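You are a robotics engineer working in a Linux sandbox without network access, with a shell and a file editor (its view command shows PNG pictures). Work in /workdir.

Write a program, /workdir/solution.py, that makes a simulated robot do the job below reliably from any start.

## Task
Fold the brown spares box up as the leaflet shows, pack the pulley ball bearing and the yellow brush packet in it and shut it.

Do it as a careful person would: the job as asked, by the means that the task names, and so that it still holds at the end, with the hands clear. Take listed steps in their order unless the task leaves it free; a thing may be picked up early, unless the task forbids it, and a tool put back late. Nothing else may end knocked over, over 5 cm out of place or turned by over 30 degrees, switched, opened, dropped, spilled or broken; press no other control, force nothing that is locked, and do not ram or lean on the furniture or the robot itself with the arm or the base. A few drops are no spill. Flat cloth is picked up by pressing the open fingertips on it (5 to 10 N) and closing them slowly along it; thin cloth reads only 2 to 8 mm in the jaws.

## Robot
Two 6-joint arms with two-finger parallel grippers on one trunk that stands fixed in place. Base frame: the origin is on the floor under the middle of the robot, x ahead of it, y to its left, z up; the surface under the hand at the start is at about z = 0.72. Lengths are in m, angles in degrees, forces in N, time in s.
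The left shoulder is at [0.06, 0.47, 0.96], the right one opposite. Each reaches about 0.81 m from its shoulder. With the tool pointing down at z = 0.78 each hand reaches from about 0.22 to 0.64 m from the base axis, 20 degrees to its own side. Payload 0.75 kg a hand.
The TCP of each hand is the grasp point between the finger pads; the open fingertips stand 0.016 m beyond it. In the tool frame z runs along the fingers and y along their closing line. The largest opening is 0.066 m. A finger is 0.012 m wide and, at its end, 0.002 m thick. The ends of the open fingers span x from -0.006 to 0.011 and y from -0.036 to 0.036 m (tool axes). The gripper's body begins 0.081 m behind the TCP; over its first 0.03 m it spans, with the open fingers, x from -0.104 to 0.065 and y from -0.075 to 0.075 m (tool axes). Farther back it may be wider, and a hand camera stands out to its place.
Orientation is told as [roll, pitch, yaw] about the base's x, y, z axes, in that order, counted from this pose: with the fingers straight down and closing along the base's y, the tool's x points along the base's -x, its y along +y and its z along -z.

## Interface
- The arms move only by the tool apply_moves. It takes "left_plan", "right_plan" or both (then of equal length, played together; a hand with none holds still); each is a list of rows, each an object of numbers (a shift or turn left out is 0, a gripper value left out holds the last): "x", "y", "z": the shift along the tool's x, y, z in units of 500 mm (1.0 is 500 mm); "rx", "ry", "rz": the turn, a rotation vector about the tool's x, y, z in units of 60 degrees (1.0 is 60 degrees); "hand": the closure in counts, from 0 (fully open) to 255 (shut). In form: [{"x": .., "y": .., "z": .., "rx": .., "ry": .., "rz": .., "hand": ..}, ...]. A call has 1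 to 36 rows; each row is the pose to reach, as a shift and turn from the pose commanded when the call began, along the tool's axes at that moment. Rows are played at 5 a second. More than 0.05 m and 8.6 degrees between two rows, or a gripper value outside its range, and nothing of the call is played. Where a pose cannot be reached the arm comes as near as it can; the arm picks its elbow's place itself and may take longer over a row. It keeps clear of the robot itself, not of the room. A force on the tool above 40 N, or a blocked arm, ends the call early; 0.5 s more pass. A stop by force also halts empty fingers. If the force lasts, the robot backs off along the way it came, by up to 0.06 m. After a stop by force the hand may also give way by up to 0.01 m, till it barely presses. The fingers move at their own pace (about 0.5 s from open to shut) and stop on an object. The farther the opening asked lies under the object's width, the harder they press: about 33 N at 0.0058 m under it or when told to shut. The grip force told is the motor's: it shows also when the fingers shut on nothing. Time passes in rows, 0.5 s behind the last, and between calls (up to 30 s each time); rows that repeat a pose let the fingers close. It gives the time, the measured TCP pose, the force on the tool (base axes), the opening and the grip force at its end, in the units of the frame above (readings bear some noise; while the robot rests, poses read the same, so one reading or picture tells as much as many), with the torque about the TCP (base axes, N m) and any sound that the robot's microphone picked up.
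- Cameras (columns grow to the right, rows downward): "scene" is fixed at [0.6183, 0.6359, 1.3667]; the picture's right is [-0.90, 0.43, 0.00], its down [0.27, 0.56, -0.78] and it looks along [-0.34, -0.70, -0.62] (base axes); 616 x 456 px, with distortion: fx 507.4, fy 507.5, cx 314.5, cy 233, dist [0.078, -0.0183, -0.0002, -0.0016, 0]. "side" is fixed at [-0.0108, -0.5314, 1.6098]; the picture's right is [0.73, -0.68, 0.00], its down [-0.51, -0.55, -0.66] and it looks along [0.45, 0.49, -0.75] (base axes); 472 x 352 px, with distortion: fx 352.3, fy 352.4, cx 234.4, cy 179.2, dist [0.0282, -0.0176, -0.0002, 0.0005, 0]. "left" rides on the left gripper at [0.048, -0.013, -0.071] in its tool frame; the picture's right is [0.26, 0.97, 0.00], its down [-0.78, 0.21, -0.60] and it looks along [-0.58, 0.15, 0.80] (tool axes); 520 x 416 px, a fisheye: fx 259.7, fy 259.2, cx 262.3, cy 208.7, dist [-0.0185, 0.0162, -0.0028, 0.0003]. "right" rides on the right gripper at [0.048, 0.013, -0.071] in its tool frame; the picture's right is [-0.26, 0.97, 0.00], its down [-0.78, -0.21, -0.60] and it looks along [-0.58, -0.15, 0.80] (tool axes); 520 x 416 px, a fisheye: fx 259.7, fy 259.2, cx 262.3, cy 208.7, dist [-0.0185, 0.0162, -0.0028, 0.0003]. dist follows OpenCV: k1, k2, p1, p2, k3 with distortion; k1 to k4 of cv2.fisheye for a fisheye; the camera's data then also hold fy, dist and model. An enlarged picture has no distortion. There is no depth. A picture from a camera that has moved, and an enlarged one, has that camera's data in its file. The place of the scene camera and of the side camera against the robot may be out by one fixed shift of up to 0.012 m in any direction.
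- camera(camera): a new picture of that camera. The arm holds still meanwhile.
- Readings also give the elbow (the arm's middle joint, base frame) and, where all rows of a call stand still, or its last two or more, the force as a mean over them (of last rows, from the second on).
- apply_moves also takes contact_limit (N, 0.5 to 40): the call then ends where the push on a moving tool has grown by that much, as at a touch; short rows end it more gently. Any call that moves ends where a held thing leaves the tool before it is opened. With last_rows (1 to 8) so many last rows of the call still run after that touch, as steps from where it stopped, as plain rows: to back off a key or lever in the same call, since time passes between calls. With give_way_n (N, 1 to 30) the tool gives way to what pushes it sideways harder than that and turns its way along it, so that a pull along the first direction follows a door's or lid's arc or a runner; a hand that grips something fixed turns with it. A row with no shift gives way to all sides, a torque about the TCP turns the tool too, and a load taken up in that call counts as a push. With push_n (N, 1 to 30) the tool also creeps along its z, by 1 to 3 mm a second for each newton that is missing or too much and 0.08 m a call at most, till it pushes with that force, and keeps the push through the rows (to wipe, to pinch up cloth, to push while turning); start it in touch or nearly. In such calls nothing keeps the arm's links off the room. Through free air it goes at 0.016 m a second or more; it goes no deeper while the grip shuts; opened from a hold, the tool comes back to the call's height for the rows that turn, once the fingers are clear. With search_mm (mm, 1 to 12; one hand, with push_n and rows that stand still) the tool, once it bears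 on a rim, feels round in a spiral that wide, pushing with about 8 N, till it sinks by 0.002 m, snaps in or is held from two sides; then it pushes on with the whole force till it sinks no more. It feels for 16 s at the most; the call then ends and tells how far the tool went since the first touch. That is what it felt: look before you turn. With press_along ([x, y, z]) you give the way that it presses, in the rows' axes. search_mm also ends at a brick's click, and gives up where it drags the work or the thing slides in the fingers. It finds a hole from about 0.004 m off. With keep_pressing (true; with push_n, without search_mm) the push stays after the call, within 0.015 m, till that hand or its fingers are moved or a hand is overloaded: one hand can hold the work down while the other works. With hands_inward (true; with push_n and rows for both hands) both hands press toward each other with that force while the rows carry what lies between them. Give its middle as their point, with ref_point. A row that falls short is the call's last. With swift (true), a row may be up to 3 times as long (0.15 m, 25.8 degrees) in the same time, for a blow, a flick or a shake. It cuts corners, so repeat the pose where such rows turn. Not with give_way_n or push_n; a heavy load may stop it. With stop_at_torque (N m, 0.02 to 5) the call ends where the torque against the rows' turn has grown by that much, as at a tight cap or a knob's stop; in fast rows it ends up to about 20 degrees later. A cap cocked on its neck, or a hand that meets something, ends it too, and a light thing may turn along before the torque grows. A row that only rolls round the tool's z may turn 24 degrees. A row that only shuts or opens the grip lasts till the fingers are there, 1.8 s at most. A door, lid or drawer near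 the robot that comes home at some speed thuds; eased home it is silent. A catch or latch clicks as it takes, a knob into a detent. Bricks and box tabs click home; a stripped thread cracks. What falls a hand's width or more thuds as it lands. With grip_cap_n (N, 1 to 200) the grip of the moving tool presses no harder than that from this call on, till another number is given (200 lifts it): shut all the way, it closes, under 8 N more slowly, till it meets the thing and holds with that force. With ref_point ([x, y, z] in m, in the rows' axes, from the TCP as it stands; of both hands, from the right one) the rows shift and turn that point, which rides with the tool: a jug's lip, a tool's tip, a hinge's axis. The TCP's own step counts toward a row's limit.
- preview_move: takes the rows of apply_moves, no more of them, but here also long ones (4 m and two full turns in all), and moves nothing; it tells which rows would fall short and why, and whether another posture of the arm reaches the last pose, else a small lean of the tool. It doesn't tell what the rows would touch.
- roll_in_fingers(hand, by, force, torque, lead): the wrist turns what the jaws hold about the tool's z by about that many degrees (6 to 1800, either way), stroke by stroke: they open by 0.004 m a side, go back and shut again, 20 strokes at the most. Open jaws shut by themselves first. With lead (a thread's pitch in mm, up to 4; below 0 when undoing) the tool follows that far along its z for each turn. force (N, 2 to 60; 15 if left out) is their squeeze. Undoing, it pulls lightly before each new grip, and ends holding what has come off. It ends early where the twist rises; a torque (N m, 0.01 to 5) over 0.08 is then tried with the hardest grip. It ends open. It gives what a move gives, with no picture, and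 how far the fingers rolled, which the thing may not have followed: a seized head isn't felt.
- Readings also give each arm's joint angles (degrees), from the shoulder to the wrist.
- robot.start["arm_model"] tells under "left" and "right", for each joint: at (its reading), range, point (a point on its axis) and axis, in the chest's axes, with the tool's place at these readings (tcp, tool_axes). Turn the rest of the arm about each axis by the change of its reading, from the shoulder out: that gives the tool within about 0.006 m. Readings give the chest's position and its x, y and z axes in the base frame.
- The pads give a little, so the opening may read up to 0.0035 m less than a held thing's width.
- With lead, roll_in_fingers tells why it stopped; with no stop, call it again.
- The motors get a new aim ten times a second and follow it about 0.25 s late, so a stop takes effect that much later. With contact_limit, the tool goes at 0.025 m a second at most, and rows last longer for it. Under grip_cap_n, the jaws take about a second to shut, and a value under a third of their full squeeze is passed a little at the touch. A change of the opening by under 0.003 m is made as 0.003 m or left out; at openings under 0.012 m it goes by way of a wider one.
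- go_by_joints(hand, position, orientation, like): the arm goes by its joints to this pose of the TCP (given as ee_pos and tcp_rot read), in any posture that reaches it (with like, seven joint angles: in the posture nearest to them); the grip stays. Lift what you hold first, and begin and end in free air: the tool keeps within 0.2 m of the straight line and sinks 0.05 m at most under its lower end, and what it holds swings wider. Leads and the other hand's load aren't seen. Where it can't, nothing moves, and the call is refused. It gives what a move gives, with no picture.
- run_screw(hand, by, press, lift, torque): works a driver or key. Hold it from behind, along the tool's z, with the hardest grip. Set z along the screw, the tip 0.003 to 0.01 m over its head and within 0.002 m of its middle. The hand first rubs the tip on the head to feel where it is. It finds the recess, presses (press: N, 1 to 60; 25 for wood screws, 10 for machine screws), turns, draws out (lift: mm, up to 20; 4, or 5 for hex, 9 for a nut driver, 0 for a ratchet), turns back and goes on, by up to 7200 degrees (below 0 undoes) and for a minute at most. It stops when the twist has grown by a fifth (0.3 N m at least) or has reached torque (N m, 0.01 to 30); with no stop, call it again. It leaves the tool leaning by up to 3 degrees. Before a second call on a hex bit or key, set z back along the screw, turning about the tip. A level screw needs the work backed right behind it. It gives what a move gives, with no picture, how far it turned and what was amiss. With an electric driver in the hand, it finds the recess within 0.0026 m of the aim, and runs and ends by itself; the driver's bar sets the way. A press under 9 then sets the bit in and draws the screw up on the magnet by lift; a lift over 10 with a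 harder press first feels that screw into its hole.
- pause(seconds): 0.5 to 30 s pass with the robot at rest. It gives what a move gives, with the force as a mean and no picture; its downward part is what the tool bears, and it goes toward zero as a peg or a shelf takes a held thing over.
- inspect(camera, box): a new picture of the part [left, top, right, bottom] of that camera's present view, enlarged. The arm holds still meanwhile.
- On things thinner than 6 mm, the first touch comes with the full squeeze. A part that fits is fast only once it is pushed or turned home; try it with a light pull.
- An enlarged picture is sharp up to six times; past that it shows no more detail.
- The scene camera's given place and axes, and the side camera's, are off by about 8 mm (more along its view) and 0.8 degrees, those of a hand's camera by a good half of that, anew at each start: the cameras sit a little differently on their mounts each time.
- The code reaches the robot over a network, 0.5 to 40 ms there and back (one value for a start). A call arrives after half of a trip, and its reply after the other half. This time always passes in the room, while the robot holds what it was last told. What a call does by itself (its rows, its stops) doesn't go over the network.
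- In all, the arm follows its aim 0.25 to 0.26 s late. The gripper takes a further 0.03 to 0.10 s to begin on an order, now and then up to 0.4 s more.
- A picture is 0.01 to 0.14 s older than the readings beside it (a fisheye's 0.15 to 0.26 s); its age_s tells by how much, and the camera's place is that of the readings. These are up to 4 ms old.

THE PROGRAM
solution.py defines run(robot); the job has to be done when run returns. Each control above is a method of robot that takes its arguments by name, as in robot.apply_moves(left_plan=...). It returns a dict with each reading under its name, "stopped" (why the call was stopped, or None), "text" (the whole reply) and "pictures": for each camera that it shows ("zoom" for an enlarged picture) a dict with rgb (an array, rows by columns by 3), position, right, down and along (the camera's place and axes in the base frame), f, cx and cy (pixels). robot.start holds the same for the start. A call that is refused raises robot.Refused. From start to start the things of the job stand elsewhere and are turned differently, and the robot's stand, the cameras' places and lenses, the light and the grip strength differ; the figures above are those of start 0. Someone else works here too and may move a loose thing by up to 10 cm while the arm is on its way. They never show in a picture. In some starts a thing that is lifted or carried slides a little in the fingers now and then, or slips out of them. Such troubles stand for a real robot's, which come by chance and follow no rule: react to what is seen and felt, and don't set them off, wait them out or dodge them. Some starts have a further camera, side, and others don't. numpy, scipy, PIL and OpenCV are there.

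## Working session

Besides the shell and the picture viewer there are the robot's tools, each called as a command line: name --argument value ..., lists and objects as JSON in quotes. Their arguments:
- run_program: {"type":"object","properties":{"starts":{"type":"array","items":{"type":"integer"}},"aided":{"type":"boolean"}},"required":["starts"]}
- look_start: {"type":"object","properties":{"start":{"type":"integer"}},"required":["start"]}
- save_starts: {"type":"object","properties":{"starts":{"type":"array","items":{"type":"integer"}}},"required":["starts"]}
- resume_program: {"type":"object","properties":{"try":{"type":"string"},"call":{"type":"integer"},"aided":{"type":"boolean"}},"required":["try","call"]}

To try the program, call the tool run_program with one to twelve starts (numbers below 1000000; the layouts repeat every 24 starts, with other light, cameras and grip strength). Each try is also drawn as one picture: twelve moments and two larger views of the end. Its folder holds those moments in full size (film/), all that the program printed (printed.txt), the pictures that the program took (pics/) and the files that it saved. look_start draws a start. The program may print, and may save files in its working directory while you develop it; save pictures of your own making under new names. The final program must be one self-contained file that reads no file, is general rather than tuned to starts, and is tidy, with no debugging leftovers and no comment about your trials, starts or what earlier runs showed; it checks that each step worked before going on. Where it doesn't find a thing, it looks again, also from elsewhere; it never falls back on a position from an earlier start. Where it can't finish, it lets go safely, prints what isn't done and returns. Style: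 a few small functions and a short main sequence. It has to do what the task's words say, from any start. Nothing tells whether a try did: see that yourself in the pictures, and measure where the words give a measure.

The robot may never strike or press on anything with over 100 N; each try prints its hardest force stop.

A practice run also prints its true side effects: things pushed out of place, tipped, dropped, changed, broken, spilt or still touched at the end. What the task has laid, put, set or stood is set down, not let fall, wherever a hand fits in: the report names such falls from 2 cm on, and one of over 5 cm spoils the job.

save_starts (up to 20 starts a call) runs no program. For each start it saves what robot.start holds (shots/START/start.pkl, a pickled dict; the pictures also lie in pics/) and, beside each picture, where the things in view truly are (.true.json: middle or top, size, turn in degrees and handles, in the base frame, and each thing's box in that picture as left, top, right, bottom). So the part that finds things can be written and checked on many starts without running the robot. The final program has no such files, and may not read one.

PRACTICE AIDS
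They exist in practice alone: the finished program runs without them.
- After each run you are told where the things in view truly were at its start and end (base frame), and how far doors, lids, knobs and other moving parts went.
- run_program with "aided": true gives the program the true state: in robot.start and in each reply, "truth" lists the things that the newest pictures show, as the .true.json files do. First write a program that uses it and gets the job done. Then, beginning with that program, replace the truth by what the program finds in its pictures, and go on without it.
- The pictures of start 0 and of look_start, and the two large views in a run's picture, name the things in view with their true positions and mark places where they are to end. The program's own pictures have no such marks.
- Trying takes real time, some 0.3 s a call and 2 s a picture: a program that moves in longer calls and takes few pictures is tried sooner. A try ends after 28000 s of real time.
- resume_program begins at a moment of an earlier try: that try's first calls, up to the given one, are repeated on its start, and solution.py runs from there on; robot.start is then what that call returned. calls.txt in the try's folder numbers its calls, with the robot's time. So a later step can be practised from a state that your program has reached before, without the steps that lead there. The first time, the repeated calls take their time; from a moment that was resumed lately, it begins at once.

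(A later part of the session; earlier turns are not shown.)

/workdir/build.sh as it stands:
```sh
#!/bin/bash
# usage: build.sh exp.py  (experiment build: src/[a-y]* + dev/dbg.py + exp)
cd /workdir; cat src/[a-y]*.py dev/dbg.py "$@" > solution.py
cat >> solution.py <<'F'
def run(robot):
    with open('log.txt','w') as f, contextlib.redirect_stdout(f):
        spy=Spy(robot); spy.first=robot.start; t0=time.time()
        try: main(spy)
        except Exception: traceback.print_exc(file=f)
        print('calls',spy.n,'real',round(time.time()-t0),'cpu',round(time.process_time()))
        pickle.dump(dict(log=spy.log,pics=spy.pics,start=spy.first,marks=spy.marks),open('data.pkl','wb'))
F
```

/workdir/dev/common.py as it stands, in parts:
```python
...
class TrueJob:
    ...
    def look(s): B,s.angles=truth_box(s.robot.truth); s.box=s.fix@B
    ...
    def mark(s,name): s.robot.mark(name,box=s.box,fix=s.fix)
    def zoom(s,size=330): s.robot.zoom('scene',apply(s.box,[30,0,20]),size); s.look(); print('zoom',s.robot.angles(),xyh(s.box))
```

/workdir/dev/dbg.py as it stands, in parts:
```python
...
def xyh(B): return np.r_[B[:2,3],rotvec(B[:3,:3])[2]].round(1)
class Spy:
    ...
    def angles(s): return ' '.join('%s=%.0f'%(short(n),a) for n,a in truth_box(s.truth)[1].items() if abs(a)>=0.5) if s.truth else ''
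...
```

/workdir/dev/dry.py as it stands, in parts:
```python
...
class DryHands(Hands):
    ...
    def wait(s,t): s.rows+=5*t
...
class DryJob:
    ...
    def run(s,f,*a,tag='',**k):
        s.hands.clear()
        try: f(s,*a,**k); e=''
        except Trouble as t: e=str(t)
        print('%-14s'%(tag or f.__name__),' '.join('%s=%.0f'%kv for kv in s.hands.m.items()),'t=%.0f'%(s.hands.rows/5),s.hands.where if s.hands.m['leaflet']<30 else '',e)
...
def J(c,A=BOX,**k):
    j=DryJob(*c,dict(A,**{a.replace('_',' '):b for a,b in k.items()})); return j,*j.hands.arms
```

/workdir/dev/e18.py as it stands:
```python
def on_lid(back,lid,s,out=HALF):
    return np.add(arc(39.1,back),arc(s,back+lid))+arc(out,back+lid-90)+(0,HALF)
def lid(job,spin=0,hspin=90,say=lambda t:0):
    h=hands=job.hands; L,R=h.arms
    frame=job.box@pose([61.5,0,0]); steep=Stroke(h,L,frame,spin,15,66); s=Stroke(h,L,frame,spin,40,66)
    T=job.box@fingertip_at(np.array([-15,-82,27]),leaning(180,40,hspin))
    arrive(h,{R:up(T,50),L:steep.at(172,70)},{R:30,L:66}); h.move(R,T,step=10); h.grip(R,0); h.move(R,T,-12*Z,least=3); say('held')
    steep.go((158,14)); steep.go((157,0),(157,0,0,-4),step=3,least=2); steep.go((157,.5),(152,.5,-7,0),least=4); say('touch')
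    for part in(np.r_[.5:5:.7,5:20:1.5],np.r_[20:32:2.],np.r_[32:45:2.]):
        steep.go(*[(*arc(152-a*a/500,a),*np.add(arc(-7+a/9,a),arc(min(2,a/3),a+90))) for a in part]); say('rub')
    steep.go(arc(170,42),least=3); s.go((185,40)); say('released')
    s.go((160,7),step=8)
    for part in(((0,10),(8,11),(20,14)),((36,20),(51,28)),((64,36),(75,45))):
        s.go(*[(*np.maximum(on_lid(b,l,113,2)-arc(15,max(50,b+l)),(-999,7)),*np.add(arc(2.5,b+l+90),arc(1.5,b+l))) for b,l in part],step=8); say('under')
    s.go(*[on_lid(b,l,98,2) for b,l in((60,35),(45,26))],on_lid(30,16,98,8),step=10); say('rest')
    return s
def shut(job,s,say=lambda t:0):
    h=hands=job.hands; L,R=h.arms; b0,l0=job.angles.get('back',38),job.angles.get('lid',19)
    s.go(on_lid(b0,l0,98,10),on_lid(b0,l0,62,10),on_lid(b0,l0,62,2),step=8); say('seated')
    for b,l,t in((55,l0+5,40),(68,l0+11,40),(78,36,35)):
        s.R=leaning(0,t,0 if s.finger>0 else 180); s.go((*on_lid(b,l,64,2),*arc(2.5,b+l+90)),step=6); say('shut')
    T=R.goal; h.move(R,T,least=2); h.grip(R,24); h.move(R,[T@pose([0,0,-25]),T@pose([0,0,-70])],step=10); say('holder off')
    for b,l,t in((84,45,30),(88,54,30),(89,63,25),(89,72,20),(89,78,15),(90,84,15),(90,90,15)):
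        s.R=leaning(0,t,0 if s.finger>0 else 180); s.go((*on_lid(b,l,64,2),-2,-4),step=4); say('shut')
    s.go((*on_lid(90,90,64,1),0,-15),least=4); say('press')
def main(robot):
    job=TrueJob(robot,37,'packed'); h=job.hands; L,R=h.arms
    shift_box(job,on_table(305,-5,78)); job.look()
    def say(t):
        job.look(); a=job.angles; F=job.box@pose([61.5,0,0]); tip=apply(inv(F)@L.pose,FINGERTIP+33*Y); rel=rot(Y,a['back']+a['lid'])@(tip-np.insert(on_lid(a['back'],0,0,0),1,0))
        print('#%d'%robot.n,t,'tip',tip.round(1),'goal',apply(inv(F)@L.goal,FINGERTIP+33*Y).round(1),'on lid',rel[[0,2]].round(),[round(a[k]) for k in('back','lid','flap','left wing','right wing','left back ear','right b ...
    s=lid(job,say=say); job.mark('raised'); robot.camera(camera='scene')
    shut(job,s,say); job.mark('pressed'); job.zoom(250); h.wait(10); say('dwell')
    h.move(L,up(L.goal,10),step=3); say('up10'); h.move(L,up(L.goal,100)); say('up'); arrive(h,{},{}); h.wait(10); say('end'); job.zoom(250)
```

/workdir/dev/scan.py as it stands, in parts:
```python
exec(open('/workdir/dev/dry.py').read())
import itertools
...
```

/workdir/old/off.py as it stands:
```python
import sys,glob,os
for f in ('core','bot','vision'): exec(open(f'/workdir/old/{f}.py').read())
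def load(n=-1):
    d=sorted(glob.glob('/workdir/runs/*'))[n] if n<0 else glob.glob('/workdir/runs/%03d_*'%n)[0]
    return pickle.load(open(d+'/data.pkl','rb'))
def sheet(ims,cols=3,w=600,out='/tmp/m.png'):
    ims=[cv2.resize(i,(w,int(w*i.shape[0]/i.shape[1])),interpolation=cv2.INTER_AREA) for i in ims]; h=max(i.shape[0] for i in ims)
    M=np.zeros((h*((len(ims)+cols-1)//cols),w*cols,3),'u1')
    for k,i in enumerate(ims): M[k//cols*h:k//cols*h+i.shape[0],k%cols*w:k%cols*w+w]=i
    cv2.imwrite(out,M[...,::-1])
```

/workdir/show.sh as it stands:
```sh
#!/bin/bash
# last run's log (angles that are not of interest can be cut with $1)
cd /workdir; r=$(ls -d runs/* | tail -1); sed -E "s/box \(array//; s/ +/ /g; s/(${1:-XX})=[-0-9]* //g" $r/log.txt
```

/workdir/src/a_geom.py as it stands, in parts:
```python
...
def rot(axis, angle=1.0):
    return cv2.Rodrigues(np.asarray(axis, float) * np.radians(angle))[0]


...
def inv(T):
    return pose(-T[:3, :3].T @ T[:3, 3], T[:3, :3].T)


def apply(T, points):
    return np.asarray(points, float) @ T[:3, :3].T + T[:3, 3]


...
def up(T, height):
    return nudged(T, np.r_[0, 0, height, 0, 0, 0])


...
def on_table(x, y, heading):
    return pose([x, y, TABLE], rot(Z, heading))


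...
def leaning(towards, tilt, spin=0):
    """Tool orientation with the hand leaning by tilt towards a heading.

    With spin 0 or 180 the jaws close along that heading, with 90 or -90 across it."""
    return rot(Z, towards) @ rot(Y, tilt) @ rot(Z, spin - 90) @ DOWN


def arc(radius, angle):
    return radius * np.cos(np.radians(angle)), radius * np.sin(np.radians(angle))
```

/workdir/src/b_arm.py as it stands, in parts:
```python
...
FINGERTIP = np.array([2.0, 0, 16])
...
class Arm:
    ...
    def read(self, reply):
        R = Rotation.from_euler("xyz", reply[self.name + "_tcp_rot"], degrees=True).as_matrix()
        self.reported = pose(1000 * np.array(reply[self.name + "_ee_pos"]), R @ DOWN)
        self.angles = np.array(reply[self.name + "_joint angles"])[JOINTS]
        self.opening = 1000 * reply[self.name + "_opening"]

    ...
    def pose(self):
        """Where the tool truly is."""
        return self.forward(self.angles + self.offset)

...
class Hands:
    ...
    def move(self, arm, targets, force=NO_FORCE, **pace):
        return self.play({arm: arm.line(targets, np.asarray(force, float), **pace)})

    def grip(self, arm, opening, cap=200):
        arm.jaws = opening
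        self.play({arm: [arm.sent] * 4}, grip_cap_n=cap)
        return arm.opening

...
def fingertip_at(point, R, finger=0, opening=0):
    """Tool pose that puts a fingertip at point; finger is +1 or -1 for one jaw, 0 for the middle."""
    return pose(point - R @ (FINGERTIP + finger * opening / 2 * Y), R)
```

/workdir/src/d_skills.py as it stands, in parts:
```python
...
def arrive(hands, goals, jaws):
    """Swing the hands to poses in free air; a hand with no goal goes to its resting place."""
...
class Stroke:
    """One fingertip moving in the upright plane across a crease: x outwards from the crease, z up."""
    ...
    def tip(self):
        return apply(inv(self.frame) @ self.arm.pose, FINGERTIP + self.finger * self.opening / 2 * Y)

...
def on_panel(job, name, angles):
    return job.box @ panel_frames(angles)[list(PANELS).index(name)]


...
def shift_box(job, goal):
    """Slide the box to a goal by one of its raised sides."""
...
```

View /tmp/m.png

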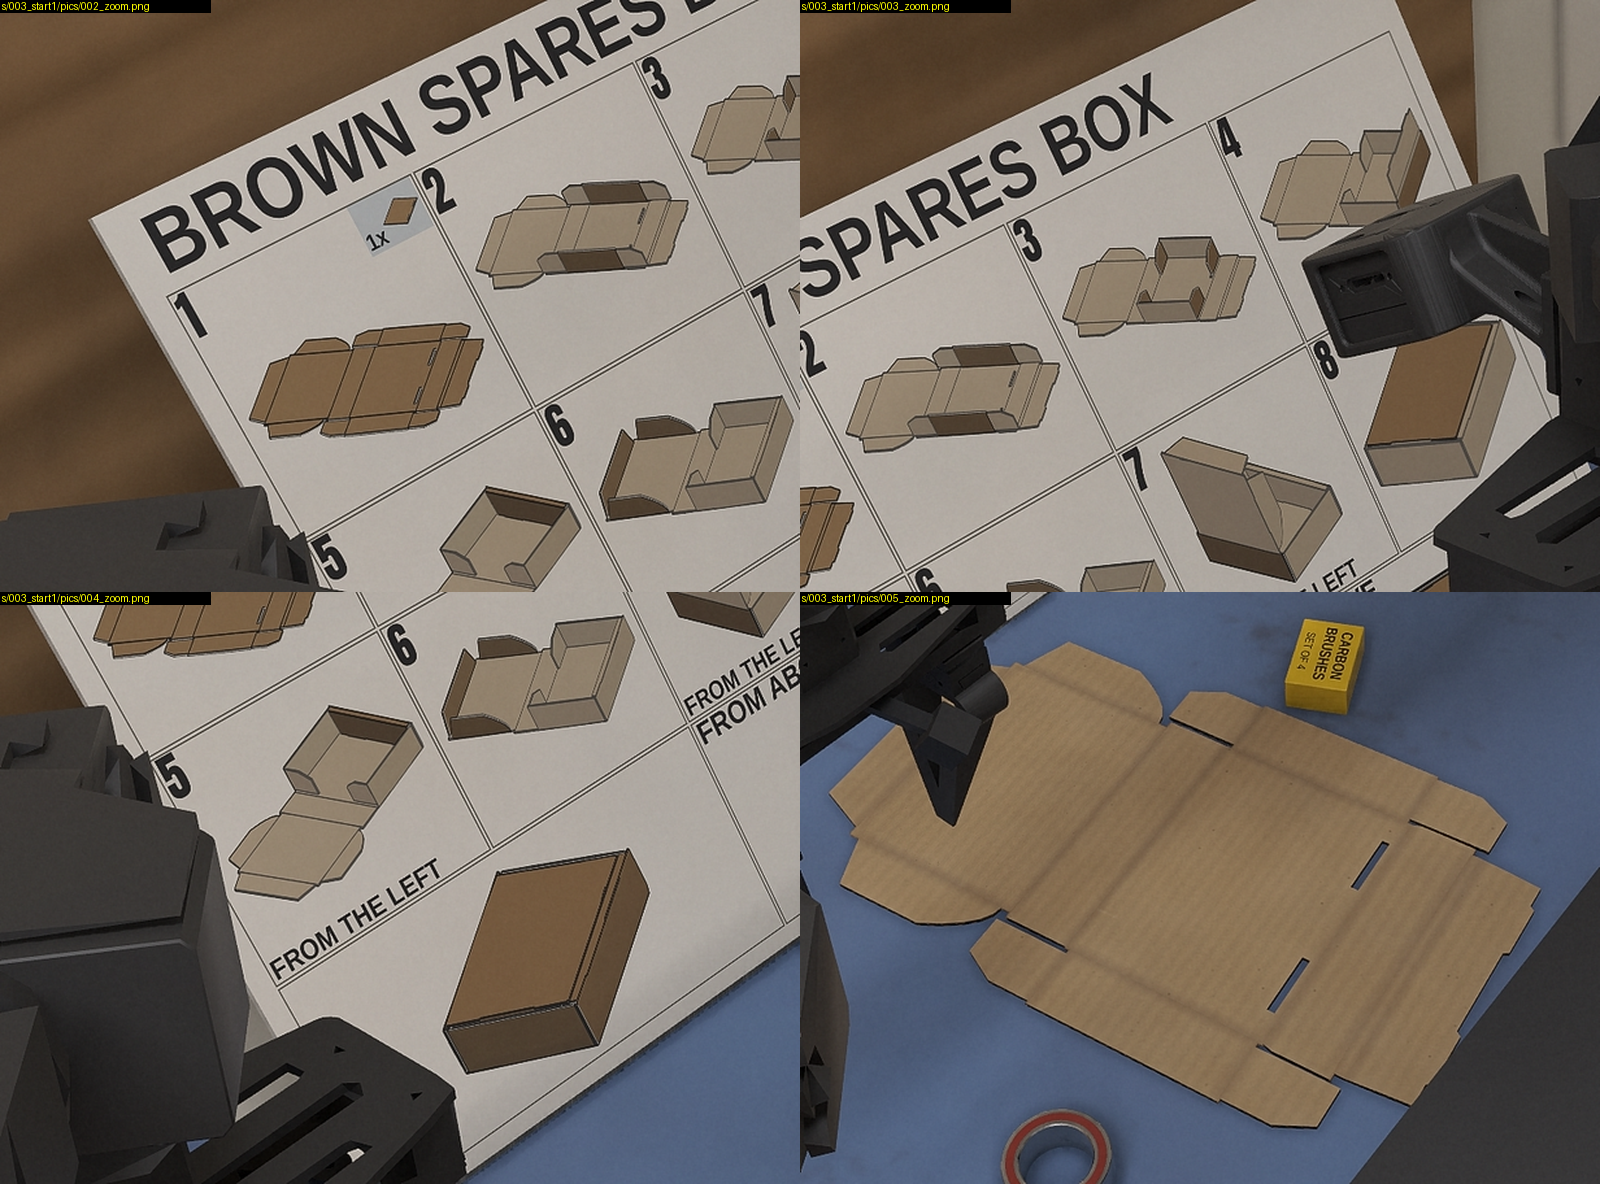

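```bash
cd /workdir
cat > dev/e19.py <<'E'
def unbend(job,arm,name,grasp_uv,towards,target,spin):
    h=job.hands
    up90=job.box@fingertip_at(np.array([*grasp_uv,16]),leaning(towards,0,spin)); g=inv(on_panel(job,name,{name:90}))@up90
    at=lambda a: on_panel(job,name,{name:a})@g
    a0=job.angles[name]; arrive(h,{arm:up(at(a0),45)},{arm:30}); h.move(arm,at(a0),step=10)
    for a in range(target-14,30,-5):
        h.grip(arm,0); h.move(arm,[at(x) for x in np.linspace(job.angles[name],a,6)]); job.look(); lo=job.angles[name]
        h.move(arm,[at(x) for x in np.linspace(a,target,4)]); h.grip(arm,24); job.look(); print(name,a,lo,job.angles[name],job.angles['lid'],job.angles['back'])
        if job.angles[name]<target+1.5: break
    h.move(arm,up(arm.goal,50))
def main(robot):
    job=TrueJob(robot,37,'packed'); h=job.hands; L,R=h.arms
    shift_box(job,on_table(305,-5,78)); job.look()
    unbend(job,L,'flap',(213.5,0),0,93,0)
    shift_box(job,on_table(290,40,0)); job.look()
    unbend(job,L,'left wing',(168,77),90,87,0); unbend(job,R,'right wing',(168,-77),90,87,0)
    shift_box(job,on_table(305,-5,78)); job.look(); job.mark('set')
    say=sayer(job); s=lid(job,say=say); job.mark('raised')
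    shut(job,s,say); job.mark('pressed'); h.wait(3); say('dwell')
    h.move(L,up(L.goal,10),step=3); say('up10'); h.move(L,up(L.goal,100)); say('up'); arrive(h,{},{}); say('end')
def sayer(job):
    robot=job.robot; L=job.hands.left
    def say(t):
        job.look(); a=job.angles; F=job.box@pose([61.5,0,0]); tip=apply(inv(F)@L.pose,FINGERTIP+L.opening/2*Y); rel=rot(Y,a['back']+a['lid'])@(tip-np.insert(on_lid(a['back'],0,0,0),1,0))
        print('#%d'%robot.n,t,'tip',tip.round(),'on lid',rel[[0,2]].round(),[round(a[k]) for k in('back','lid','flap','left wing','right wing','left back ear','right back ear','left side','right side')],(F[:3,:3].T@robot.last['left_force']).round(),xyh(job.box).round(),robot.truth['brown spares box']['tilt'])
    return say
E
python3 - <<'E'
s=open('/workdir/dev/e18.py').read(); open('/workdir/dev/lid.py','w').write(s[:s.index('def main')].replace('(89,63,25),(89,72,20),(89,78,15)','(87,63,25),(85,75,20),(85,82,15)'))
E
./build.sh dev/common.py dev/lid.py dev/e19.py
```

```text
(no output)
```

resume_program --try "037_start3" --call 491 --aided true

```text
start 3: the program ran to its end; ended at 1062 s after 26 calls; force stops 0; side effects: none; picture: runs/043_start3/film.png
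truly, at the start (base frame, m): brown spares box middle [0.324, -0.033, 0.721], turned -92.0 degrees; pulley ball bearing middle [0.393, 0.183, 0.731], turned 169.0 degrees; brown spares box inside top [0.325, -0.033, 0.723], turned -92.0 degrees; yellow brush packet middle [0.416, -0.233, 0.731], turned -55.0 degrees; brown spares box right back ear middle [0.401, -0.136, 0.721], turned to 0.0 degrees (shut 90.0, open 0.0); brown spares box right side middle [0.32, -0.134, 0.721], turned to 0.0 degrees (shut 90.0, open 0.0); brown spares box right lid wing middle [0.48, -0.129, 0.721], turned to 0.0 degrees (shut 90.0, open 0.0); brown spares box left side middle [0.327, 0.068, 0.721], turned to 0.0 degrees (shut 90.0, open 0.0); brown spares box right front ear middle [0.238, -0.131, 0.721], turned to -0.0 degrees (shut 90.0, open 0.0); brown spares box left back ear middle [0.407, 0.065, 0.721], turned to 0.0 degrees (shut 90.0, open 0.0); brown spares box back wall middle [0.405, -0.035, 0.721], turned to -0.0 degrees (shut 90.0, open 0.0); brown spares box left front ear middle [0.244, 0.071, 0.721], turned to -0.0 degrees (shut 90.0, open 0.0); brown spares box lid middle [0.481, -0.038, 0.721], turned to -0.0 degrees (shut 90.0, open 0.0); brown spares box left lid wing middle [0.486, 0.053, 0.721], turned to 0.0 degrees (shut 90.0, open 0.0); brown spares box front wall middle [0.242, -0.03, 0.721], turned to -0.0 degrees (shut 90.0, open 0.0); brown spares box wall top middle [0.219, -0.03, 0.721], turned to -0.0 degrees (shut 90.0, open 0.0)
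truly, at the end (base frame, m): brown spares box middle [0.29, 0.043, 0.721], turned -90.0 degrees; pulley ball bearing middle [0.292, 0.073, 0.734], turned 79.0 degrees; brown spares box inside top [0.291, 0.043, 0.723], turned -90.0 degrees; yellow brush packet middle [0.294, 0.01, 0.734], turned 179.0 degrees; brown spares box left lid wing middle [0.449, 0.12, 0.736], turned to 87.4 degrees (shut 90.0, open 0.0); brown spares box lid flap middle [0.503, 0.043, 0.737], turned to 93.3 degrees (shut 90.0, open 0.0); brown spares box lid middle [0.447, 0.043, 0.722], turned to -0.6 degrees (shut 90.0, open 0.0); brown spares box left back ear middle [0.349, 0.102, 0.741], turned to 87.0 degrees (shut 90.0, open 0.0); brown spares box back wall middle [0.371, 0.043, 0.722], turned to 0.5 degrees (shut 90.0, open 0.0); brown spares box right lid wing middle [0.45, -0.032, 0.736], turned to 98.3 degrees (shut 90.0, open 0.0); brown spares box left side middle [0.29, 0.124, 0.741], turned to 89.0 degrees (shut 90.0, open 0.0); brown spares box right back ear middle [0.348, -0.017, 0.741], turned to 89.9 degrees (shut 90.0, open 0.0); brown spares box left front ear middle [0.231, 0.1, 0.741], turned to 89.5 degrees (shut 90.0, open 0.0); brown spares box right side middle [0.29, -0.039, 0.741], turned to 90.1 degrees (shut 90.0, open 0.0); brown spares box wall top middle [0.231, 0.042, 0.761], turned to 80.5 degrees (shut 90.0, open 0.0); brown spares box inner wall middle [0.235, 0.042, 0.742], turned to 98.3 degrees (shut 90.0, open 0.0)
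truly, parts that move: brown spares box right back ear turns from 90 (shut) to 0 (open) degrees: 0 at the start, 0 to 90 on the way, 89.9 at the end; brown spares box right side turns from 90 (shut) to 0 (open) degrees: 0 at the start, 0 to 90.2 on the way, 90.1 at the end; brown spares box right lid wing turns from 90 (shut) to 0 (open) degrees: 0 at the start, 0 to 98.3 on the way, 98.3 at the end; brown spares box left side turns from 90 (shut) to 0 (open) degrees: 0 at the start, 0 to 89 on the way, 89 at the end; brown spares box right front ear turns from 90 (shut) to 0 (open) degrees: -0 at the start, -0 to -0 on the way, -0 at the end; brown spares box left back ear turns from 90 (shut) to 0 (open) degrees: 0 at the start, 0 to 87 on the way, 87 at the end; brown spares box back wall turns from 90 (shut) to 0 (open) degrees: -0 at the start, -0 to 0.7 on the way, 0.5 at the end; brown spares box left front ear turns from 90 (shut) to 0 (open) degrees: -0 at the start, -0 to 89.5 on the way, 89.5 at the end
```

```bash
cd /workdir; ./show.sh 'LBE|RBE|LFE|RFE|front|rim|inner' | grep -v pinch
```

```text
flap 79 79.2 93.3 -0.0 0.0
left wing 73 73.5 87.4 -0.6 0.5
Traceback (most recent call last):
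 File "solution.py", line 831, in run
 try: main(spy)
 ~~~~^^^^^
 File "solution.py", line 817, in main
 unbend(job,L,'left wing',(168,77),90,87,0); unbend(job,R,'right wing',(168,-77),90,87,0)
 ~~~~~~^^^^^^^^^^^^^^^^^^^^^^^^^^^^^^^^^^^^^^
 File "solution.py", line 806, in unbend
 a0=job.angles[name]; arrive(h,{arm:up(at(a0),45)},{arm:30}); h.move(arm,at(a0),step=10)
 ~~~~~~^^^^^^^^^^^^^^^^^^^^^^^^^^^^^^^^
 File "solution.py", line 524, in arrive
 hands.play({arm: arm.swing(arm.posture(goals[arm]) if arm in goals else PARK) for arm in hands.arms})
 ~~~~~~~~~^^^^^^^^^^^^^^^^^^^^^^^^^^^^^^^^^^^^^^^^^^^^^^^^^^^
 File "solution.py", line 221, in swing
 raise Trouble(f"the {self.name} arm cannot reach its place")
<run_path>.Trouble: the right arm cannot reach its place
calls 517 real 60 cpu 5
```

```bash
cd /workdir; python3 - <<'E'
s=open('dev/e19.py').read()
s=s.replace("on_table(290,40,0)","on_table(275,40,-12)").replace("unbend(job,R,'right wing',(168,-77),90,87,0)","unbend(job,R,'right wing',(168,-77),-90,87,0)")
open('dev/e19.py','w').write(s)
exec(open('/workdir/dev/dry.py').read()); exec(s)
for c in((275,40,-12),):
  for sp in (0,180):
    j,L,R=J(c,left_wing=100,right_wing=98,lid=0,back=0); j.run(unbend,R,'right wing',(168,-77),-90,45,sp)
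    j,L,R=J(c,left_wing=100,right_wing=98,lid=0,back=0); j.run(unbend,L,'left wing',(168,77),90,45,sp)
E
./build.sh dev/common.py dev/lid.py dev/e19.py
```

```text
unbend         hands=267 platform=113 leaflet=29 limit=11 q4=75 reach=568 table=101 card=77 t=8 ('r', 5, [432.0, -180.0, 911.0]) the right arm cannot reach [418. -86. 747.]
left wing 31 100 100 0 0
unbend         hands=277 platform=194 leaflet=46 limit=7 q4=47 reach=580 table=-5 card=77 t=14  
right wing 31 98 98 0 0
unbend         hands=275 platform=147 leaflet=0 limit=10 q4=24 reach=570 table=-5 card=77 t=14 ('r', 10, [422.0, -87.0, 747.0]) 
unbend         hands=278 platform=135 leaflet=108 limit=8 q4=77 reach=577 table=98 card=77 t=9  the left arm cannot reach [457.  96. 748.]
```

```bash
cd /workdir; sed -i "s/(168,-77),-90,87,0)/(168,-77),-90,87,180)/" dev/e19.py; ./build.sh dev/common.py dev/lid.py dev/e19.py
```

```text
(no output)
```

resume_program --try "037_start3" --call 491 --aided true

```text
start 3: the program ran to its end; ended at 1164 s after 75 calls; force stops 0; side effects: none; picture: runs/044_start3/film.png
truly, at the start (base frame, m): brown spares box middle [0.324, -0.033, 0.721], turned -92.0 degrees; pulley ball bearing middle [0.393, 0.183, 0.731], turned 169.0 degrees; brown spares box inside top [0.325, -0.033, 0.723], turned -92.0 degrees; yellow brush packet middle [0.416, -0.233, 0.731], turned -55.0 degrees; brown spares box right back ear middle [0.401, -0.136, 0.721], turned to 0.0 degrees (shut 90.0, open 0.0); brown spares box right side middle [0.32, -0.134, 0.721], turned to 0.0 degrees (shut 90.0, open 0.0); brown spares box right lid wing middle [0.48, -0.129, 0.721], turned to 0.0 degrees (shut 90.0, open 0.0); brown spares box left side middle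 [0.327, 0.068, 0.721], turned to 0.0 degrees (shut 90.0, open 0.0); brown spares box right front ear middle [0.238, -0.131, 0.721], turned to -0.0 degrees (shut 90.0, open 0.0); brown spares box left back ear middle [0.407, 0.065, 0.721], turned to 0.0 degrees (shut 90.0, open 0.0); brown spares box back wall middle [0.405, -0.035, 0.721], turned to -0.0 degrees (shut 90.0, open 0.0); brown spares box left front ear middle [0.244, 0.071, 0.721], turned to -0.0 degrees (shut 90.0, open 0.0); brown spares box lid middle [0.481, -0.038, 0.721], turned to -0.0 degrees (shut 90.0, open 0.0); brown spares box left lid wing middle [0.486, 0.053, 0.721], turned to 0.0 degrees (shut 90.0, open 0.0); brown spares box front wall middle [0.242, -0.03, 0.721], turned to -0.0 degrees (shut 90.0, open 0.0); brown spares box wall top middle [0.219, -0.03, 0.721], turned to -0.0 degrees (shut 90.0, open 0.0)
truly, at the end (base frame, m): brown spares box middle [0.311, -0.01, 0.721], turned -13.0 degrees; pulley ball bearing middle [0.28, 0.002, 0.734], turned 155.0 degrees; brown spares box inside top [0.312, -0.008, 0.723], turned -13.0 degrees; yellow brush packet middle [0.345, -0.011, 0.734], turned -103.0 degrees; brown spares box lid middle [0.327, 0.059, 0.807], turned to 54.0 degrees (shut 90.0, open 0.0); brown spares box lid flap middle [0.32, 0.03, 0.854], turned to 99.2 degrees (shut 90.0, open 0.0); leaflet middle [0.635, -0.406, 0.853], turned -93.0 degrees; brown spares box left lid wing middle [0.248, 0.062, 0.805], turned to 87.4 degrees (shut 90.0, open 0.0); brown spares box wall top middle [0.298, -0.067, 0.761], turned to 80.5 degrees (shut 90.0, open 0.0); brown spares box right lid wing middle [0.399, 0.028, 0.805], turned to 87.5 degrees (shut 90.0, open 0.0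); brown spares box front wall middle [0.298, -0.07, 0.741], turned to 89.3 degrees (shut 90.0, open 0.0); brown spares box inner wall middle [0.299, -0.063, 0.742], turned to 98.3 degrees (shut 90.0, open 0.0); brown spares box back wall middle [0.327, 0.062, 0.737], turned to 51.9 degrees (shut 90.0, open 0.0); brown spares box left back ear middle [0.266, 0.061, 0.741], turned to 88.0 degrees (shut 90.0, open 0.0); brown spares box left front ear middle [0.242, -0.054, 0.741], turned to 89.5 degrees (shut 90.0, open 0.0); brown spares box right back ear middle [0.382, 0.034, 0.741], turned to 89.2 degrees (shut 90.0, open 0.0)
truly, parts that move: brown spares box right back ear turns from 90 (shut) to 0 (open) degrees: 0 at the start, 0 to 90 on the way, 89.2 at the end; brown spares box right side turns from 90 (shut) to 0 (open) degrees: 0 at the start, 0 to 90.2 on the way, 90.2 at the end; brown spares box right lid wing turns from 90 (shut) to 0 (open) degrees: 0 at the start, 0 to 99 on the way, 87.5 at the end; brown spares box left side turns from 90 (shut) to 0 (open) degrees: 0 at the start, 0 to 89.5 on the way, 89.5 at the end; brown spares box right front ear turns from 90 (shut) to 0 (open) degrees: -0 at the start, -0 to -0 on the way, -0 at the end; brown spares box left back ear turns from 90 (shut) to 0 (open) degrees: 0 at the start, 0 to 90.1 on the way, 88 at the end; brown spares box back wall turns from 90 (shut) to 0 (open) degrees: -0 at the start, -0 to 90.7 on the way, 51.9 at the end; brown spares box left front ear turns from 90 (shut) to 0 (open) degrees: -0 at the start, -0 to 89.5 on the way, 89.5 at the end
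```

```bash
cd /workdir; ./show.sh 'LBE|RBE|LFE|RFE|front|rim|inner' | grep -v pinch
```

```text
flap 79 79.5 92.9 0.1 0.2
left wing 73 73.5 87.4 -0.5 0.4
right wing 73 73.7 86.8 -0.8 0.6
MARK set call 530
#534 held tip [169. 1. 68.] on lid [131. 66.] [0, 0, 93, 87, 87, 87, 90, 89, 90] [-1. 1. 3.] [308. -0. 78.] 0
#537 touch tip [153. -1. 0.] on lid [114. -1.] [0, 0, 97, 87, 87, 87, 90, 89, 90] [14. 6. 7.] [308. -2. 79.] 0
#538 rub tip [144. 1. 48.] on lid [113. -1.] [9, 13, 99, 87, 87, 87, 90, 89, 90] [ 9. 3. -6.] [308. -3. 79.] 0
#539 rub tip [129. 0. 77.] on lid [113. -2.] [12, 26, 99, 87, 87, 87, 90, 89, 90] [ 5. 3. -5.] [308. -3. 79.] 0
#540 rub tip [104. 1. 104.] on lid [113. -1.] [15, 40, 99, 87, 87, 87, 90, 89, 90] [ 2. 1. -7.] [308. -3. 79.] 0
#542 released tip [189. -3. 40.] on lid [154. 11.] [0, 10, 99, 87, 87, 87, 90, 89, 90] [-1. -3. 4.] [308. -3. 79.] 0
#544 under tip [123. -4. 67.] on lid [103. -5.] [10, 28, 99, 87, 87, 87, 90, 89, 90] [-0. 0. -8.] [308. -3. 79.] 0
#545 under tip [ 42. 1. 131.] on lid [104. -3.] [42, 42, 99, 87, 87, 87, 90, 89, 90] [ 3. 3. -4.] [308. -2. 79.] 0
#546 under tip [-42. 6. 126.] on lid [100. -2.] [78, 44, 99, 87, 87, 87, 90, 89, 90] [8. 8. 1.] [308. -2. 79.] 0
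#547 rest tip [109. -2. 85.] on lid [ 95. -28.] [34, 22, 99, 87, 87, 88, 90, 89, 90] [-1. -1. 4.] [308. -2. 79.] 0
MARK raised call 547
#548 seated tip [72. -3. 73.] on lid [63. -5.] [34, 22, 99, 87, 87, 88, 90, 89, 90] [ 0. 2. -6.] [308. -2. 79.] 0
#549 shut tip [30. 3. 97.] on lid [63. -3.] [58, 27, 99, 87, 87, 88, 90, 89, 90] [ 1. 0. -7.] [308. -2. 79.] 0
#550 shut tip [ 2. 6. 100.] on lid [62. -3.] [70, 32, 99, 87, 87, 88, 90, 89, 90] [7. 8. 2.] [308. -2. 79.] 0
#551 shut tip [-20. 5. 98.] on lid [63. -2.] [81, 35, 99, 87, 87, 89, 90, 89, 90] [9. 8. 2.] [308. -2. 79.] 0
#554 holder off tip [-17. 5. 98.] on lid [63. -2.] [79, 35, 99, 87, 87, 89, 90, 89, 90] [6. 7. 2.] [308. -6. 78.] 0
#555 shut tip [-30. 8. 87.] on lid [55. -2.] [90, 36, 99, 87, 87, 90, 90, 89, 90] [9. 8. 2.] [308. -7. 78.] 0
#556 shut tip [-41. 7. 77.] on lid [55. -2.] [91, 49, 99, 87, 87, 90, 90, 89, 90] [10. 8. 4.] [308. -8. 77.] 0
#557 shut tip [-46. 7. 71.] on lid [55. -2.] [91, 58, 99, 87, 88, 90, 90, 89, 90] [10. 8. 3.] [308. -8. 77.] 0
#558 shut tip [-51. 7. 61.] on lid [54. -1.] [91, 69, 99, 87, 88, 90, 90, 89, 90] [10. 8. 3.] [308. -8. 77.] 0
#559 shut tip [-54. 7. 54.] on lid [55. -2.] [91, 77, 99, 87, 88, 90, 90, 89, 90] [11. 8. 3.] [308. -8. 77.] 0
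#560 shut tip [-58. 6. 47.] on lid [57. -2.] [91, 86, 99, 87, 88, 90, 90, 89, 90] [9. 7. 5.] [308. -9. 77.] 0
#561 shut tip [-59. 6. 41.] on lid [59. -2.] [91, 91, 99, 87, 88, 90, 90, 89, 90] [9. 8. 6.] [308. -9. 77.] 0
#562 press tip [-59. 6. 39.] on lid [59. -2.] [91, 93, 99, 87, 88, 90, 90, 89, 90] [ 6. 7. 19.] [308. -9. 77.] 0
MARK pressed call 562
#563 dwell tip [-59. 6. 38.] on lid [58. -1.] [91, 93, 100, 87, 88, 90, 90, 89, 90] [ 4. 5. 18.] [308. -9. 77.] 0
#564 up10 tip [-57. 4. 51.] on lid [60. -2.] [87, 85, 99, 87, 88, 90, 90, 90, 90] [ 0. 1. -5.] [308. -9. 77.] 0
#565 up tip [-54. 4. 150.] on lid [135. 43.] [52, 54, 99, 87, 88, 90, 89, 90, 90] [-0. -1. -7.] [308. -10. 77.] 0
#566 end tip [317. 25. 252.] on lid [ 131. -342.] [52, 54, 99, 87, 88, 88, 89, 90, 90] [ -2. -10. 2.] [308. -10. 77.] 0
calls 566 real 166 cpu 7
```

```bash
cd /workdir; python3 - <<'E'
s=open('dev/e19.py').read()
open('dev/lid.py','a').write(s[:s.index('def main')]+s[s.index('def sayer'):])
s=open('dev/lid.py').read().replace("steep=Stroke(h,L,frame,spin,15,66)","steep=Stroke(h,L,frame,spin,30,66)")
open('dev/lid.py','w').write(s)
E
cat > dev/e20.py <<'E'
def tuck(job,s,say):
    h=job.hands; L,R=h.arms; b0,l0=job.angles['back'],job.angles['lid']
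    def go(b,l,t,op=66,d=62,f=(-2,-4),**k):
        s.R=leaning(0,t,0); s.opening=L.jaws=op; s.go((*on_lid(b,l,d,2),*f),**dict(dict(step=4),**k)); say('%d %d %d %d'%(b,l,t,op))
    s.go(on_lid(b0,l0,98,10),on_lid(b0,l0,66,10),on_lid(b0,l0,66,2),step=8)
    for b,l,t in((55,l0+5,40),(68,l0+11,40),(78,36,35)):
        s.R=leaning(0,t,0); s.go((*on_lid(b,l,68,2),*arc(2.5,b+l+90)),step=6)
    T=R.goal; h.move(R,T,least=2); h.grip(R,24); h.move(R,[T@pose([0,0,-25]),T@pose([0,0,-70])],step=10); say('holder off')
    job.look(); s.frame=job.box@pose([61.5,0,0])
    go(86,45,30,d=66); go(89,56,15,d=64); job.look(); s.frame=job.box@pose([61.5,0,0]); go(89,68,-3); job.mark('ready')
    go(89,68,-3,58,least=4); go(89,68,-3,52,least=4); go(89,68,-3,48,least=4); go(89,73,-6,49); go(89,77,-8,50); job.zoom(200)
    go(89,77,-8,64,least=4); go(90,78,10,64); go(90,84,12,64,f=(-5,-10)); go(90,90,12,64,f=(-8,-15))
def main(robot):
    job=TrueJob(robot,44,'set'); h=job.hands; L,R=h.arms
    unbend(job,L,'flap',(213.5,0),0,72,0)
    say=sayer(job); s=lid(job,say=say); job.mark('raised')
    tuck(job,s,say); job.mark('pressed'); h.wait(3); say('dwell')
    h.move(L,up(L.goal,5),step=3); say('up5'); h.move(L,up(L.goal,100)); say('up'); arrive(h,{},{}); say('end')
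E
./build.sh dev/common.py dev/lid.py dev/e20.py
```

```text
(no output)
```

resume_program --try "044_start3" --call 530 --aided true

```text
start 3: the program ran to its end; ended at 1144 s after 28 calls; force stops 1, the hardest at 40 N; side effects: spares box right side is still touched; picture: runs/045_start3/film.png
truly, at the start (base frame, m): brown spares box middle [0.324, -0.033, 0.721], turned -92.0 degrees; pulley ball bearing middle [0.393, 0.183, 0.731], turned 169.0 degrees; brown spares box inside top [0.325, -0.033, 0.723], turned -92.0 degrees; yellow brush packet middle [0.416, -0.233, 0.731], turned -55.0 degrees; brown spares box right back ear middle [0.401, -0.136, 0.721], turned to 0.0 degrees (shut 90.0, open 0.0); brown spares box right side middle [0.32, -0.134, 0.721], turned to 0.0 degrees (shut 90.0, open 0.0); brown spares box right lid wing middle [0.48, -0.129, 0.721], turned to 0.0 degrees (shut 90.0, open 0.0); brown spares box left side middle [0.327, 0.068, 0.721], turned to 0.0 degrees (shut 90.0, open 0.0); brown spares box right front ear middle [0.238, -0.131, 0.721], turned to -0.0 degrees (shut 90.0, open 0.0); brown spares box left back ear middle [0.407, 0.065, 0.721], turned to 0.0 degrees (shut 90.0, open 0.0); brown spares box back wall middle [0.405, -0.035, 0.721], turned to -0.0 degrees (shut 90.0, open 0.0); brown spares box left front ear middle [0.244, 0.071, 0.721], turned to -0.0 degrees (shut 90.0, open 0.0); brown spares box lid middle [0.481, -0.038, 0.721], turned to -0.0 degrees (shut 90.0, open 0.0); brown spares box left lid wing middle [0.486, 0.053, 0.721], turned to 0.0 degrees (shut 90.0, open 0.0); brown spares box front wall middle [0.242, -0.03, 0.721], turned to -0.0 degrees (shut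 90.0, open 0.0); brown spares box wall top middle [0.219, -0.03, 0.721], turned to -0.0 degrees (shut 90.0, open 0.0)
truly, at the end (base frame, m): brown spares box middle [0.305, -0.01, 0.721], turned -11.0 degrees; pulley ball bearing middle [0.275, 0.004, 0.734], turned 157.0 degrees; brown spares box inside top [0.305, -0.008, 0.723], turned -11.0 degrees; yellow brush packet middle [0.34, -0.007, 0.734], turned -101.0 degrees; brown spares box right side middle [0.385, -0.026, 0.741], turned to 90.2 degrees (shut 90.0, open 0.0); brown spares box lid flap middle [0.347, 0.202, 0.737], turned to 80.8 degrees (shut 90.0, open 0.0); brown spares box right front ear middle [0.35, -0.078, 0.741], turned to 89.5 degrees (shut 90.0, open 0.0); brown spares box lid middle [0.335, 0.144, 0.722], turned to -0.2 degrees (shut 90.0, open 0.0); brown spares box right back ear middle [0.374, 0.036, 0.741], turned to 89.7 degrees (shut 90.0, open 0.0); brown spares box inner wall middle [0.294, -0.064, 0.742], turned to 98.4 degrees (shut 90.0, open 0.0); brown spares box wall top middle [0.294, -0.067, 0.761], turned to 80.4 degrees (shut 90.0, open 0.0); brown spares box front wall middle [0.293, -0.071, 0.741], turned to 89.3 degrees (shut 90.0, open 0.0); brown spares box left lid wing middle [0.26, 0.162, 0.736], turned to 87.4 degrees (shut 90.0, open 0.0); brown spares box right lid wing middle [0.412, 0.132, 0.736], turned to 86.9 degrees (shut 90.0, open 0.0); brown spares box back wall middle [0.321, 0.07, 0.722], turned to 0.2 degrees (shut 90.0, open 0.0); brown spares box left front ear middle [0.237, -0.056, 0.741], turned to 89.5 degrees (shut 90.0, open 0.0)
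truly, parts that move: brown spares box right back ear turns from 90 (shut) to 0 (open) degrees: 0 at the start, 0 to 90 on the way, 89.7 at the end; brown spares box right side turns from 90 (shut) to 0 (open) degrees: 0 at the start, 0 to 90.2 on the way, 90.2 at the end; brown spares box right lid wing turns from 90 (shut) to 0 (open) degrees: 0 at the start, 0 to 99 on the way, 86.9 at the end; brown spares box left side turns from 90 (shut) to 0 (open) degrees: 0 at the start, 0 to 89 on the way, 88.9 at the end; brown spares box right front ear turns from 90 (shut) to 0 (open) degrees: -0 at the start, -0 to 89.5 on the way, 89.5 at the end; brown spares box left back ear turns from 90 (shut) to 0 (open) degrees: 0 at the start, 0 to 87 on the way, 87 at the end; brown spares box back wall turns from 90 (shut) to 0 (open) degrees: -0 at the start, -0 to 1.1 on the way, 0.2 at the end; brown spares box left front ear turns from 90 (shut) to 0 (open) degrees: -0 at the start, -0 to 89.5 on the way, 89.5 at the end
```

```bash
cd /workdir; ./show.sh 'LBE|RBE|LFE|RFE|front|rim|inner' | grep -v pinch
```

```text
flap 58 58.7 83.0 0.1 0.0
flap 53 53.6 81.8 -0.2 0.1
flap 48 48.3 79.2 -0.3 0.2
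flap 43 43.1 75.2 -0.1 0.1
flap 38 38.2 71.7 -0.1 0.1
#557 held tip [174. 1. 73.] on lid [135. 71.] [0, 0, 72, 87, 87, 87, 90, 89, 90] [-2. -6. -4.] [300. -9. 79.] 0
 * call 558 stopped stopped in row 3 (left hand): the force on the tool passed its limit at 40 N (the readings are from after the stop); the commanded pose is now the measured one
Traceback (most recent call last):
 File "solution.py", line 839, in run
 try: main(spy)
 ~~~~^^^^^
 File "solution.py", line 833, in main
 say=sayer(job); s=lid(job,say=say); job.mark('raised')
 ~~~^^^^^^^^^^^^^
 File "solution.py", line 784, in lid
 steep.go((158,14)); steep.go((157,0),(157,0,0,-4),step=3,least=2); steep.go((157,.5),(152,.5,-7,0),least=4); say('touch')
 ~~~~~~~~^^^^^^^^^^
 File "solution.py", line 563, in go
 self.hands.play(commands)
 ~~~~~~~~~~~~~~~^^^^^^^^^^
 File "solution.py", line 288, in play
 raise Trouble(stopped)
<run_path>.Trouble: stopped in row 3 (left hand): the force on the tool passed its limit at 40 N (the readings are from after the stop); the commanded pose is now the measured one
calls 558 real 60 cpu 1
```

```bash
cd /workdir; sed -i 's/steep.go((158,14)); steep.go((157,0)/steep.go((172,20),(160,6),step=8); steep.go((157,0)/; s/steep.at(172,70)/steep.at(180,70)/; s/for a in range(target-14,30,-5)/for a in range(target-14 if target>80 else target-33,20,-4)/' dev/lid.py; ./build.sh dev/common.py dev/lid.py dev/e20.py
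```

```text
(no output)
```

resume_program --try "044_start3" --call 530 --aided true

```text
start 3: the program ran to its end; ended at 1161 s after 33 calls; force stops 0; side effects: spares box lid is still touched; picture: runs/046_start3/film.png
truly, at the start (base frame, m): brown spares box middle [0.324, -0.033, 0.721], turned -92.0 degrees; pulley ball bearing middle [0.393, 0.183, 0.731], turned 169.0 degrees; brown spares box inside top [0.325, -0.033, 0.723], turned -92.0 degrees; yellow brush packet middle [0.416, -0.233, 0.731], turned -55.0 degrees; brown spares box right back ear middle [0.401, -0.136, 0.721], turned to 0.0 degrees (shut 90.0, open 0.0); brown spares box right side middle [0.32, -0.134, 0.721], turned to 0.0 degrees (shut 90.0, open 0.0); brown spares box right lid wing middle [0.48, -0.129, 0.721], turned to 0.0 degrees (shut 90.0, open 0.0); brown spares box left side middle [0.327, 0.068, 0.721], turned to 0.0 degrees (shut 90.0, open 0.0); brown spares box right front ear middle [0.238, -0.131, 0.721], turned to -0.0 degrees (shut 90.0, open 0.0); brown spares box left back ear middle [0.407, 0.065, 0.721], turned to 0.0 degrees (shut 90.0, open 0.0); brown spares box back wall middle [0.405, -0.035, 0.721], turned to -0.0 degrees (shut 90.0, open 0.0); brown spares box left front ear middle [0.244, 0.071, 0.721], turned to -0.0 degrees (shut 90.0, open 0.0); brown spares box lid middle [0.481, -0.038, 0.721], turned to -0.0 degrees (shut 90.0, open 0.0); brown spares box left lid wing middle [0.486, 0.053, 0.721], turned to 0.0 degrees (shut 90.0, open 0.0); brown spares box front wall middle [0.242, -0.03, 0.721], turned to -0.0 degrees (shut 90.0, open 0.0); brown spares box wall top middle [0.219, -0.03, 0.721], turned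 to -0.0 degrees (shut 90.0, open 0.0)
truly, at the end (base frame, m): brown spares box middle [0.296, -0.065, 0.721], turned -14.0 degrees; pulley ball bearing middle [0.266, -0.05, 0.734], turned 154.0 degrees; brown spares box inside top [0.296, -0.063, 0.723], turned -14.0 degrees; yellow brush packet middle [0.33, -0.066, 0.734], turned -104.0 degrees; brown spares box lid middle [0.307, -0.02, 0.815], turned to 15.3 degrees (shut 90.0, open 0.0); brown spares box right lid wing middle [0.379, -0.052, 0.814], turned to 86.9 degrees (shut 90.0, open 0.0); brown spares box lid flap middle [0.3, -0.049, 0.866], turned to 86.6 degrees (shut 90.0, open 0.0); brown spares box right side middle [0.375, -0.084, 0.741], turned to 90.3 degrees (shut 90.0, open 0.0); brown spares box left lid wing middle [0.228, -0.016, 0.813], turned to 87.4 degrees (shut 90.0, open 0.0); brown spares box back wall middle [0.31, -0.005, 0.741], turned to 90.5 degrees (shut 90.0, open 0.0); brown spares box right back ear middle [0.367, -0.022, 0.741], turned to 90.0 degrees (shut 90.0, open 0.0); brown spares box left back ear middle [0.252, 0.006, 0.741], turned to 89.9 degrees (shut 90.0, open 0.0); brown spares box wall top middle [0.282, -0.122, 0.761], turned to 80.5 degrees (shut 90.0, open 0.0); brown spares box inner wall middle [0.283, -0.118, 0.742], turned to 98.3 degrees (shut 90.0, open 0.0); brown spares box left side middle [0.216, -0.045, 0.741], turned to 88.9 degrees (shut 90.0, open 0.0); brown spares box front wall middle [0.281, -0.125, 0.741], turned to 89.3 degrees (shut 90.0, open 0.0)
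truly, parts that move: brown spares box right back ear turns from 90 (shut) to 0 (open) degrees: 0 at the start, 0 to 90.1 on the way, 90 at the end; brown spares box right side turns from 90 (shut) to 0 (open) degrees: 0 at the start, 0 to 90.3 on the way, 90.3 at the end; brown spares box right lid wing turns from 90 (shut) to 0 (open) degrees: 0 at the start, 0 to 86.9 on the way, 86.9 at the end; brown spares box left side turns from 90 (shut) to 0 (open) degrees: 0 at the start, 0 to 89 on the way, 88.9 at the end; brown spares box right front ear turns from 90 (shut) to 0 (open) degrees: -0 at the start, -0 to 89.5 on the way, 89.5 at the end; brown spares box left back ear turns from 90 (shut) to 0 (open) degrees: 0 at the start, 0 to 90 on the way, 89.9 at the end; brown spares box back wall turns from 90 (shut) to 0 (open) degrees: -0 at the start, -0 to 90.7 on the way, 90.5 at the end; brown spares box left front ear turns from 90 (shut) to 0 (open) degrees: -0 at the start, -0 to 89.5 on the way, 89.5 at the end
```

```bash
cd /workdir; ./show.sh 'LBE|RBE|LFE|RFE|front|rim|inner' | grep -v pinch
```

```text
flap 39 40.0 72.1 0.4 -0.0
#541 held tip [180. -2. 71.] on lid [142. 68.] [0, 0, 72, 87, 87, 87, 90, 89, 90] [-1. -6. -5.] [306. -0. 78.] 0
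#544 touch tip [149. -3. 1.] on lid [110. -9.] [2, 2, 78, 87, 87, 87, 90, 89, 90] [8. 3. 2.] [306. -2. 79.] 0
#545 rub tip [130. 4. 49.] on lid [ 99. -10.] [16, 12, 78, 87, 87, 87, 90, 89, 90] [ 0. 1. -9.] [306. -2. 79.] 0
#546 rub tip [121. 2. 75.] on lid [103. -7.] [25, 12, 78, 87, 87, 87, 90, 89, 90] [ 1. 1. -10.] [306. -2. 79.] 0
#547 rub tip [102. 1. 102.] on lid [104. -5.] [38, 12, 78, 87, 87, 87, 90, 89, 90] [ 1. -1. -8.] [306. -2. 79.] 0
#549 released tip [187. -5. 40.] on lid [152. 10.] [9, -1, 82, 87, 87, 87, 90, 89, 90] [-1. -2. 4.] [306. -2. 79.] 0
#551 under tip [124. -6. 68.] on lid [101. -6.] [27, 5, 82, 87, 87, 87, 90, 89, 90] [-0. 1. -8.] [306. -2. 79.] 0
#552 under tip [ 43. -0. 130.] on lid [96. -3.] [66, 10, 82, 87, 87, 87, 90, 89, 90] [ 1. 2. -6.] [306. -2. 79.] 0
#553 under tip [-40. 4. 125.] on lid [93. -3.] [91, 26, 82, 87, 87, 87, 90, 89, 90] [10. 9. 2.] [306. -2. 79.] 0
#554 rest tip [111. -4. 84.] on lid [ 95. -29.] [42, 9, 82, 87, 87, 87, 90, 89, 90] [-1. -3. 3.] [306. -2. 79.] 0
MARK raised call 554
#561 holder off tip [ -1. 5. 101.] on lid [61. -2.] [83, 15, 82, 87, 87, 90, 90, 89, 90] [6. 7. 1.] [302. -22. 77.] 0
#562 86 45 30 66 tip [-1. 8. 86.] on lid [45. -2.] [85, 14, 83, 87, 87, 89, 90, 89, 90] [9. 9. 2.] [294. -60. 76.] 0
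#563 89 56 15 66 tip [-8. 7. 75.] on lid [35. -2.] [90, 15, 87, 87, 87, 90, 90, 89, 90] [12. 9. 2.] [293. -65. 76.] 0
Traceback (most recent call last):
 File "solution.py", line 839, in run
 try: main(spy)
 ~~~~^^^^^
 File "solution.py", line 834, in main
 tuck(job,s,say); job.mark('pressed'); h.wait(3); say('dwell')
 ~~~~^^^^^^^^^^^
 File "solution.py", line 827, in tuck
 go(86,45,30,d=66); go(89,56,15,d=64); job.look(); s.frame=job.box@pose([61.5,0,0]); go(89,68,-3); job.mark('ready')
 ~~^^^^^^^^^^
 File "solution.py", line 821, in go
 s.R=leaning(0,t,0); s.opening=L.jaws=op; s.go((*on_lid(b,l,d,2),*f),**dict(dict(step=4),**k)); say('%d %d %d %d'%(b,l,t,op))
 ~~~~^^^^^^^^^^^^^^^^^^^^^^^^^^^^^^^^^^^^^^^^^^^^^^^^
 File "solution.py", line 559, in go
 rows = self.arm.line(self.at(x, z), self.frame[:3, :3] @ [fx, 0, fz], **pace)
 File "solution.py", line 214, in line
 raise Trouble(f"the {self.name} arm cannot reach {target[:3, 3].round()}")
<run_path>.Trouble: the left arm cannot reach [288. -93. 801.]
calls 563 real 79 cpu 1
```

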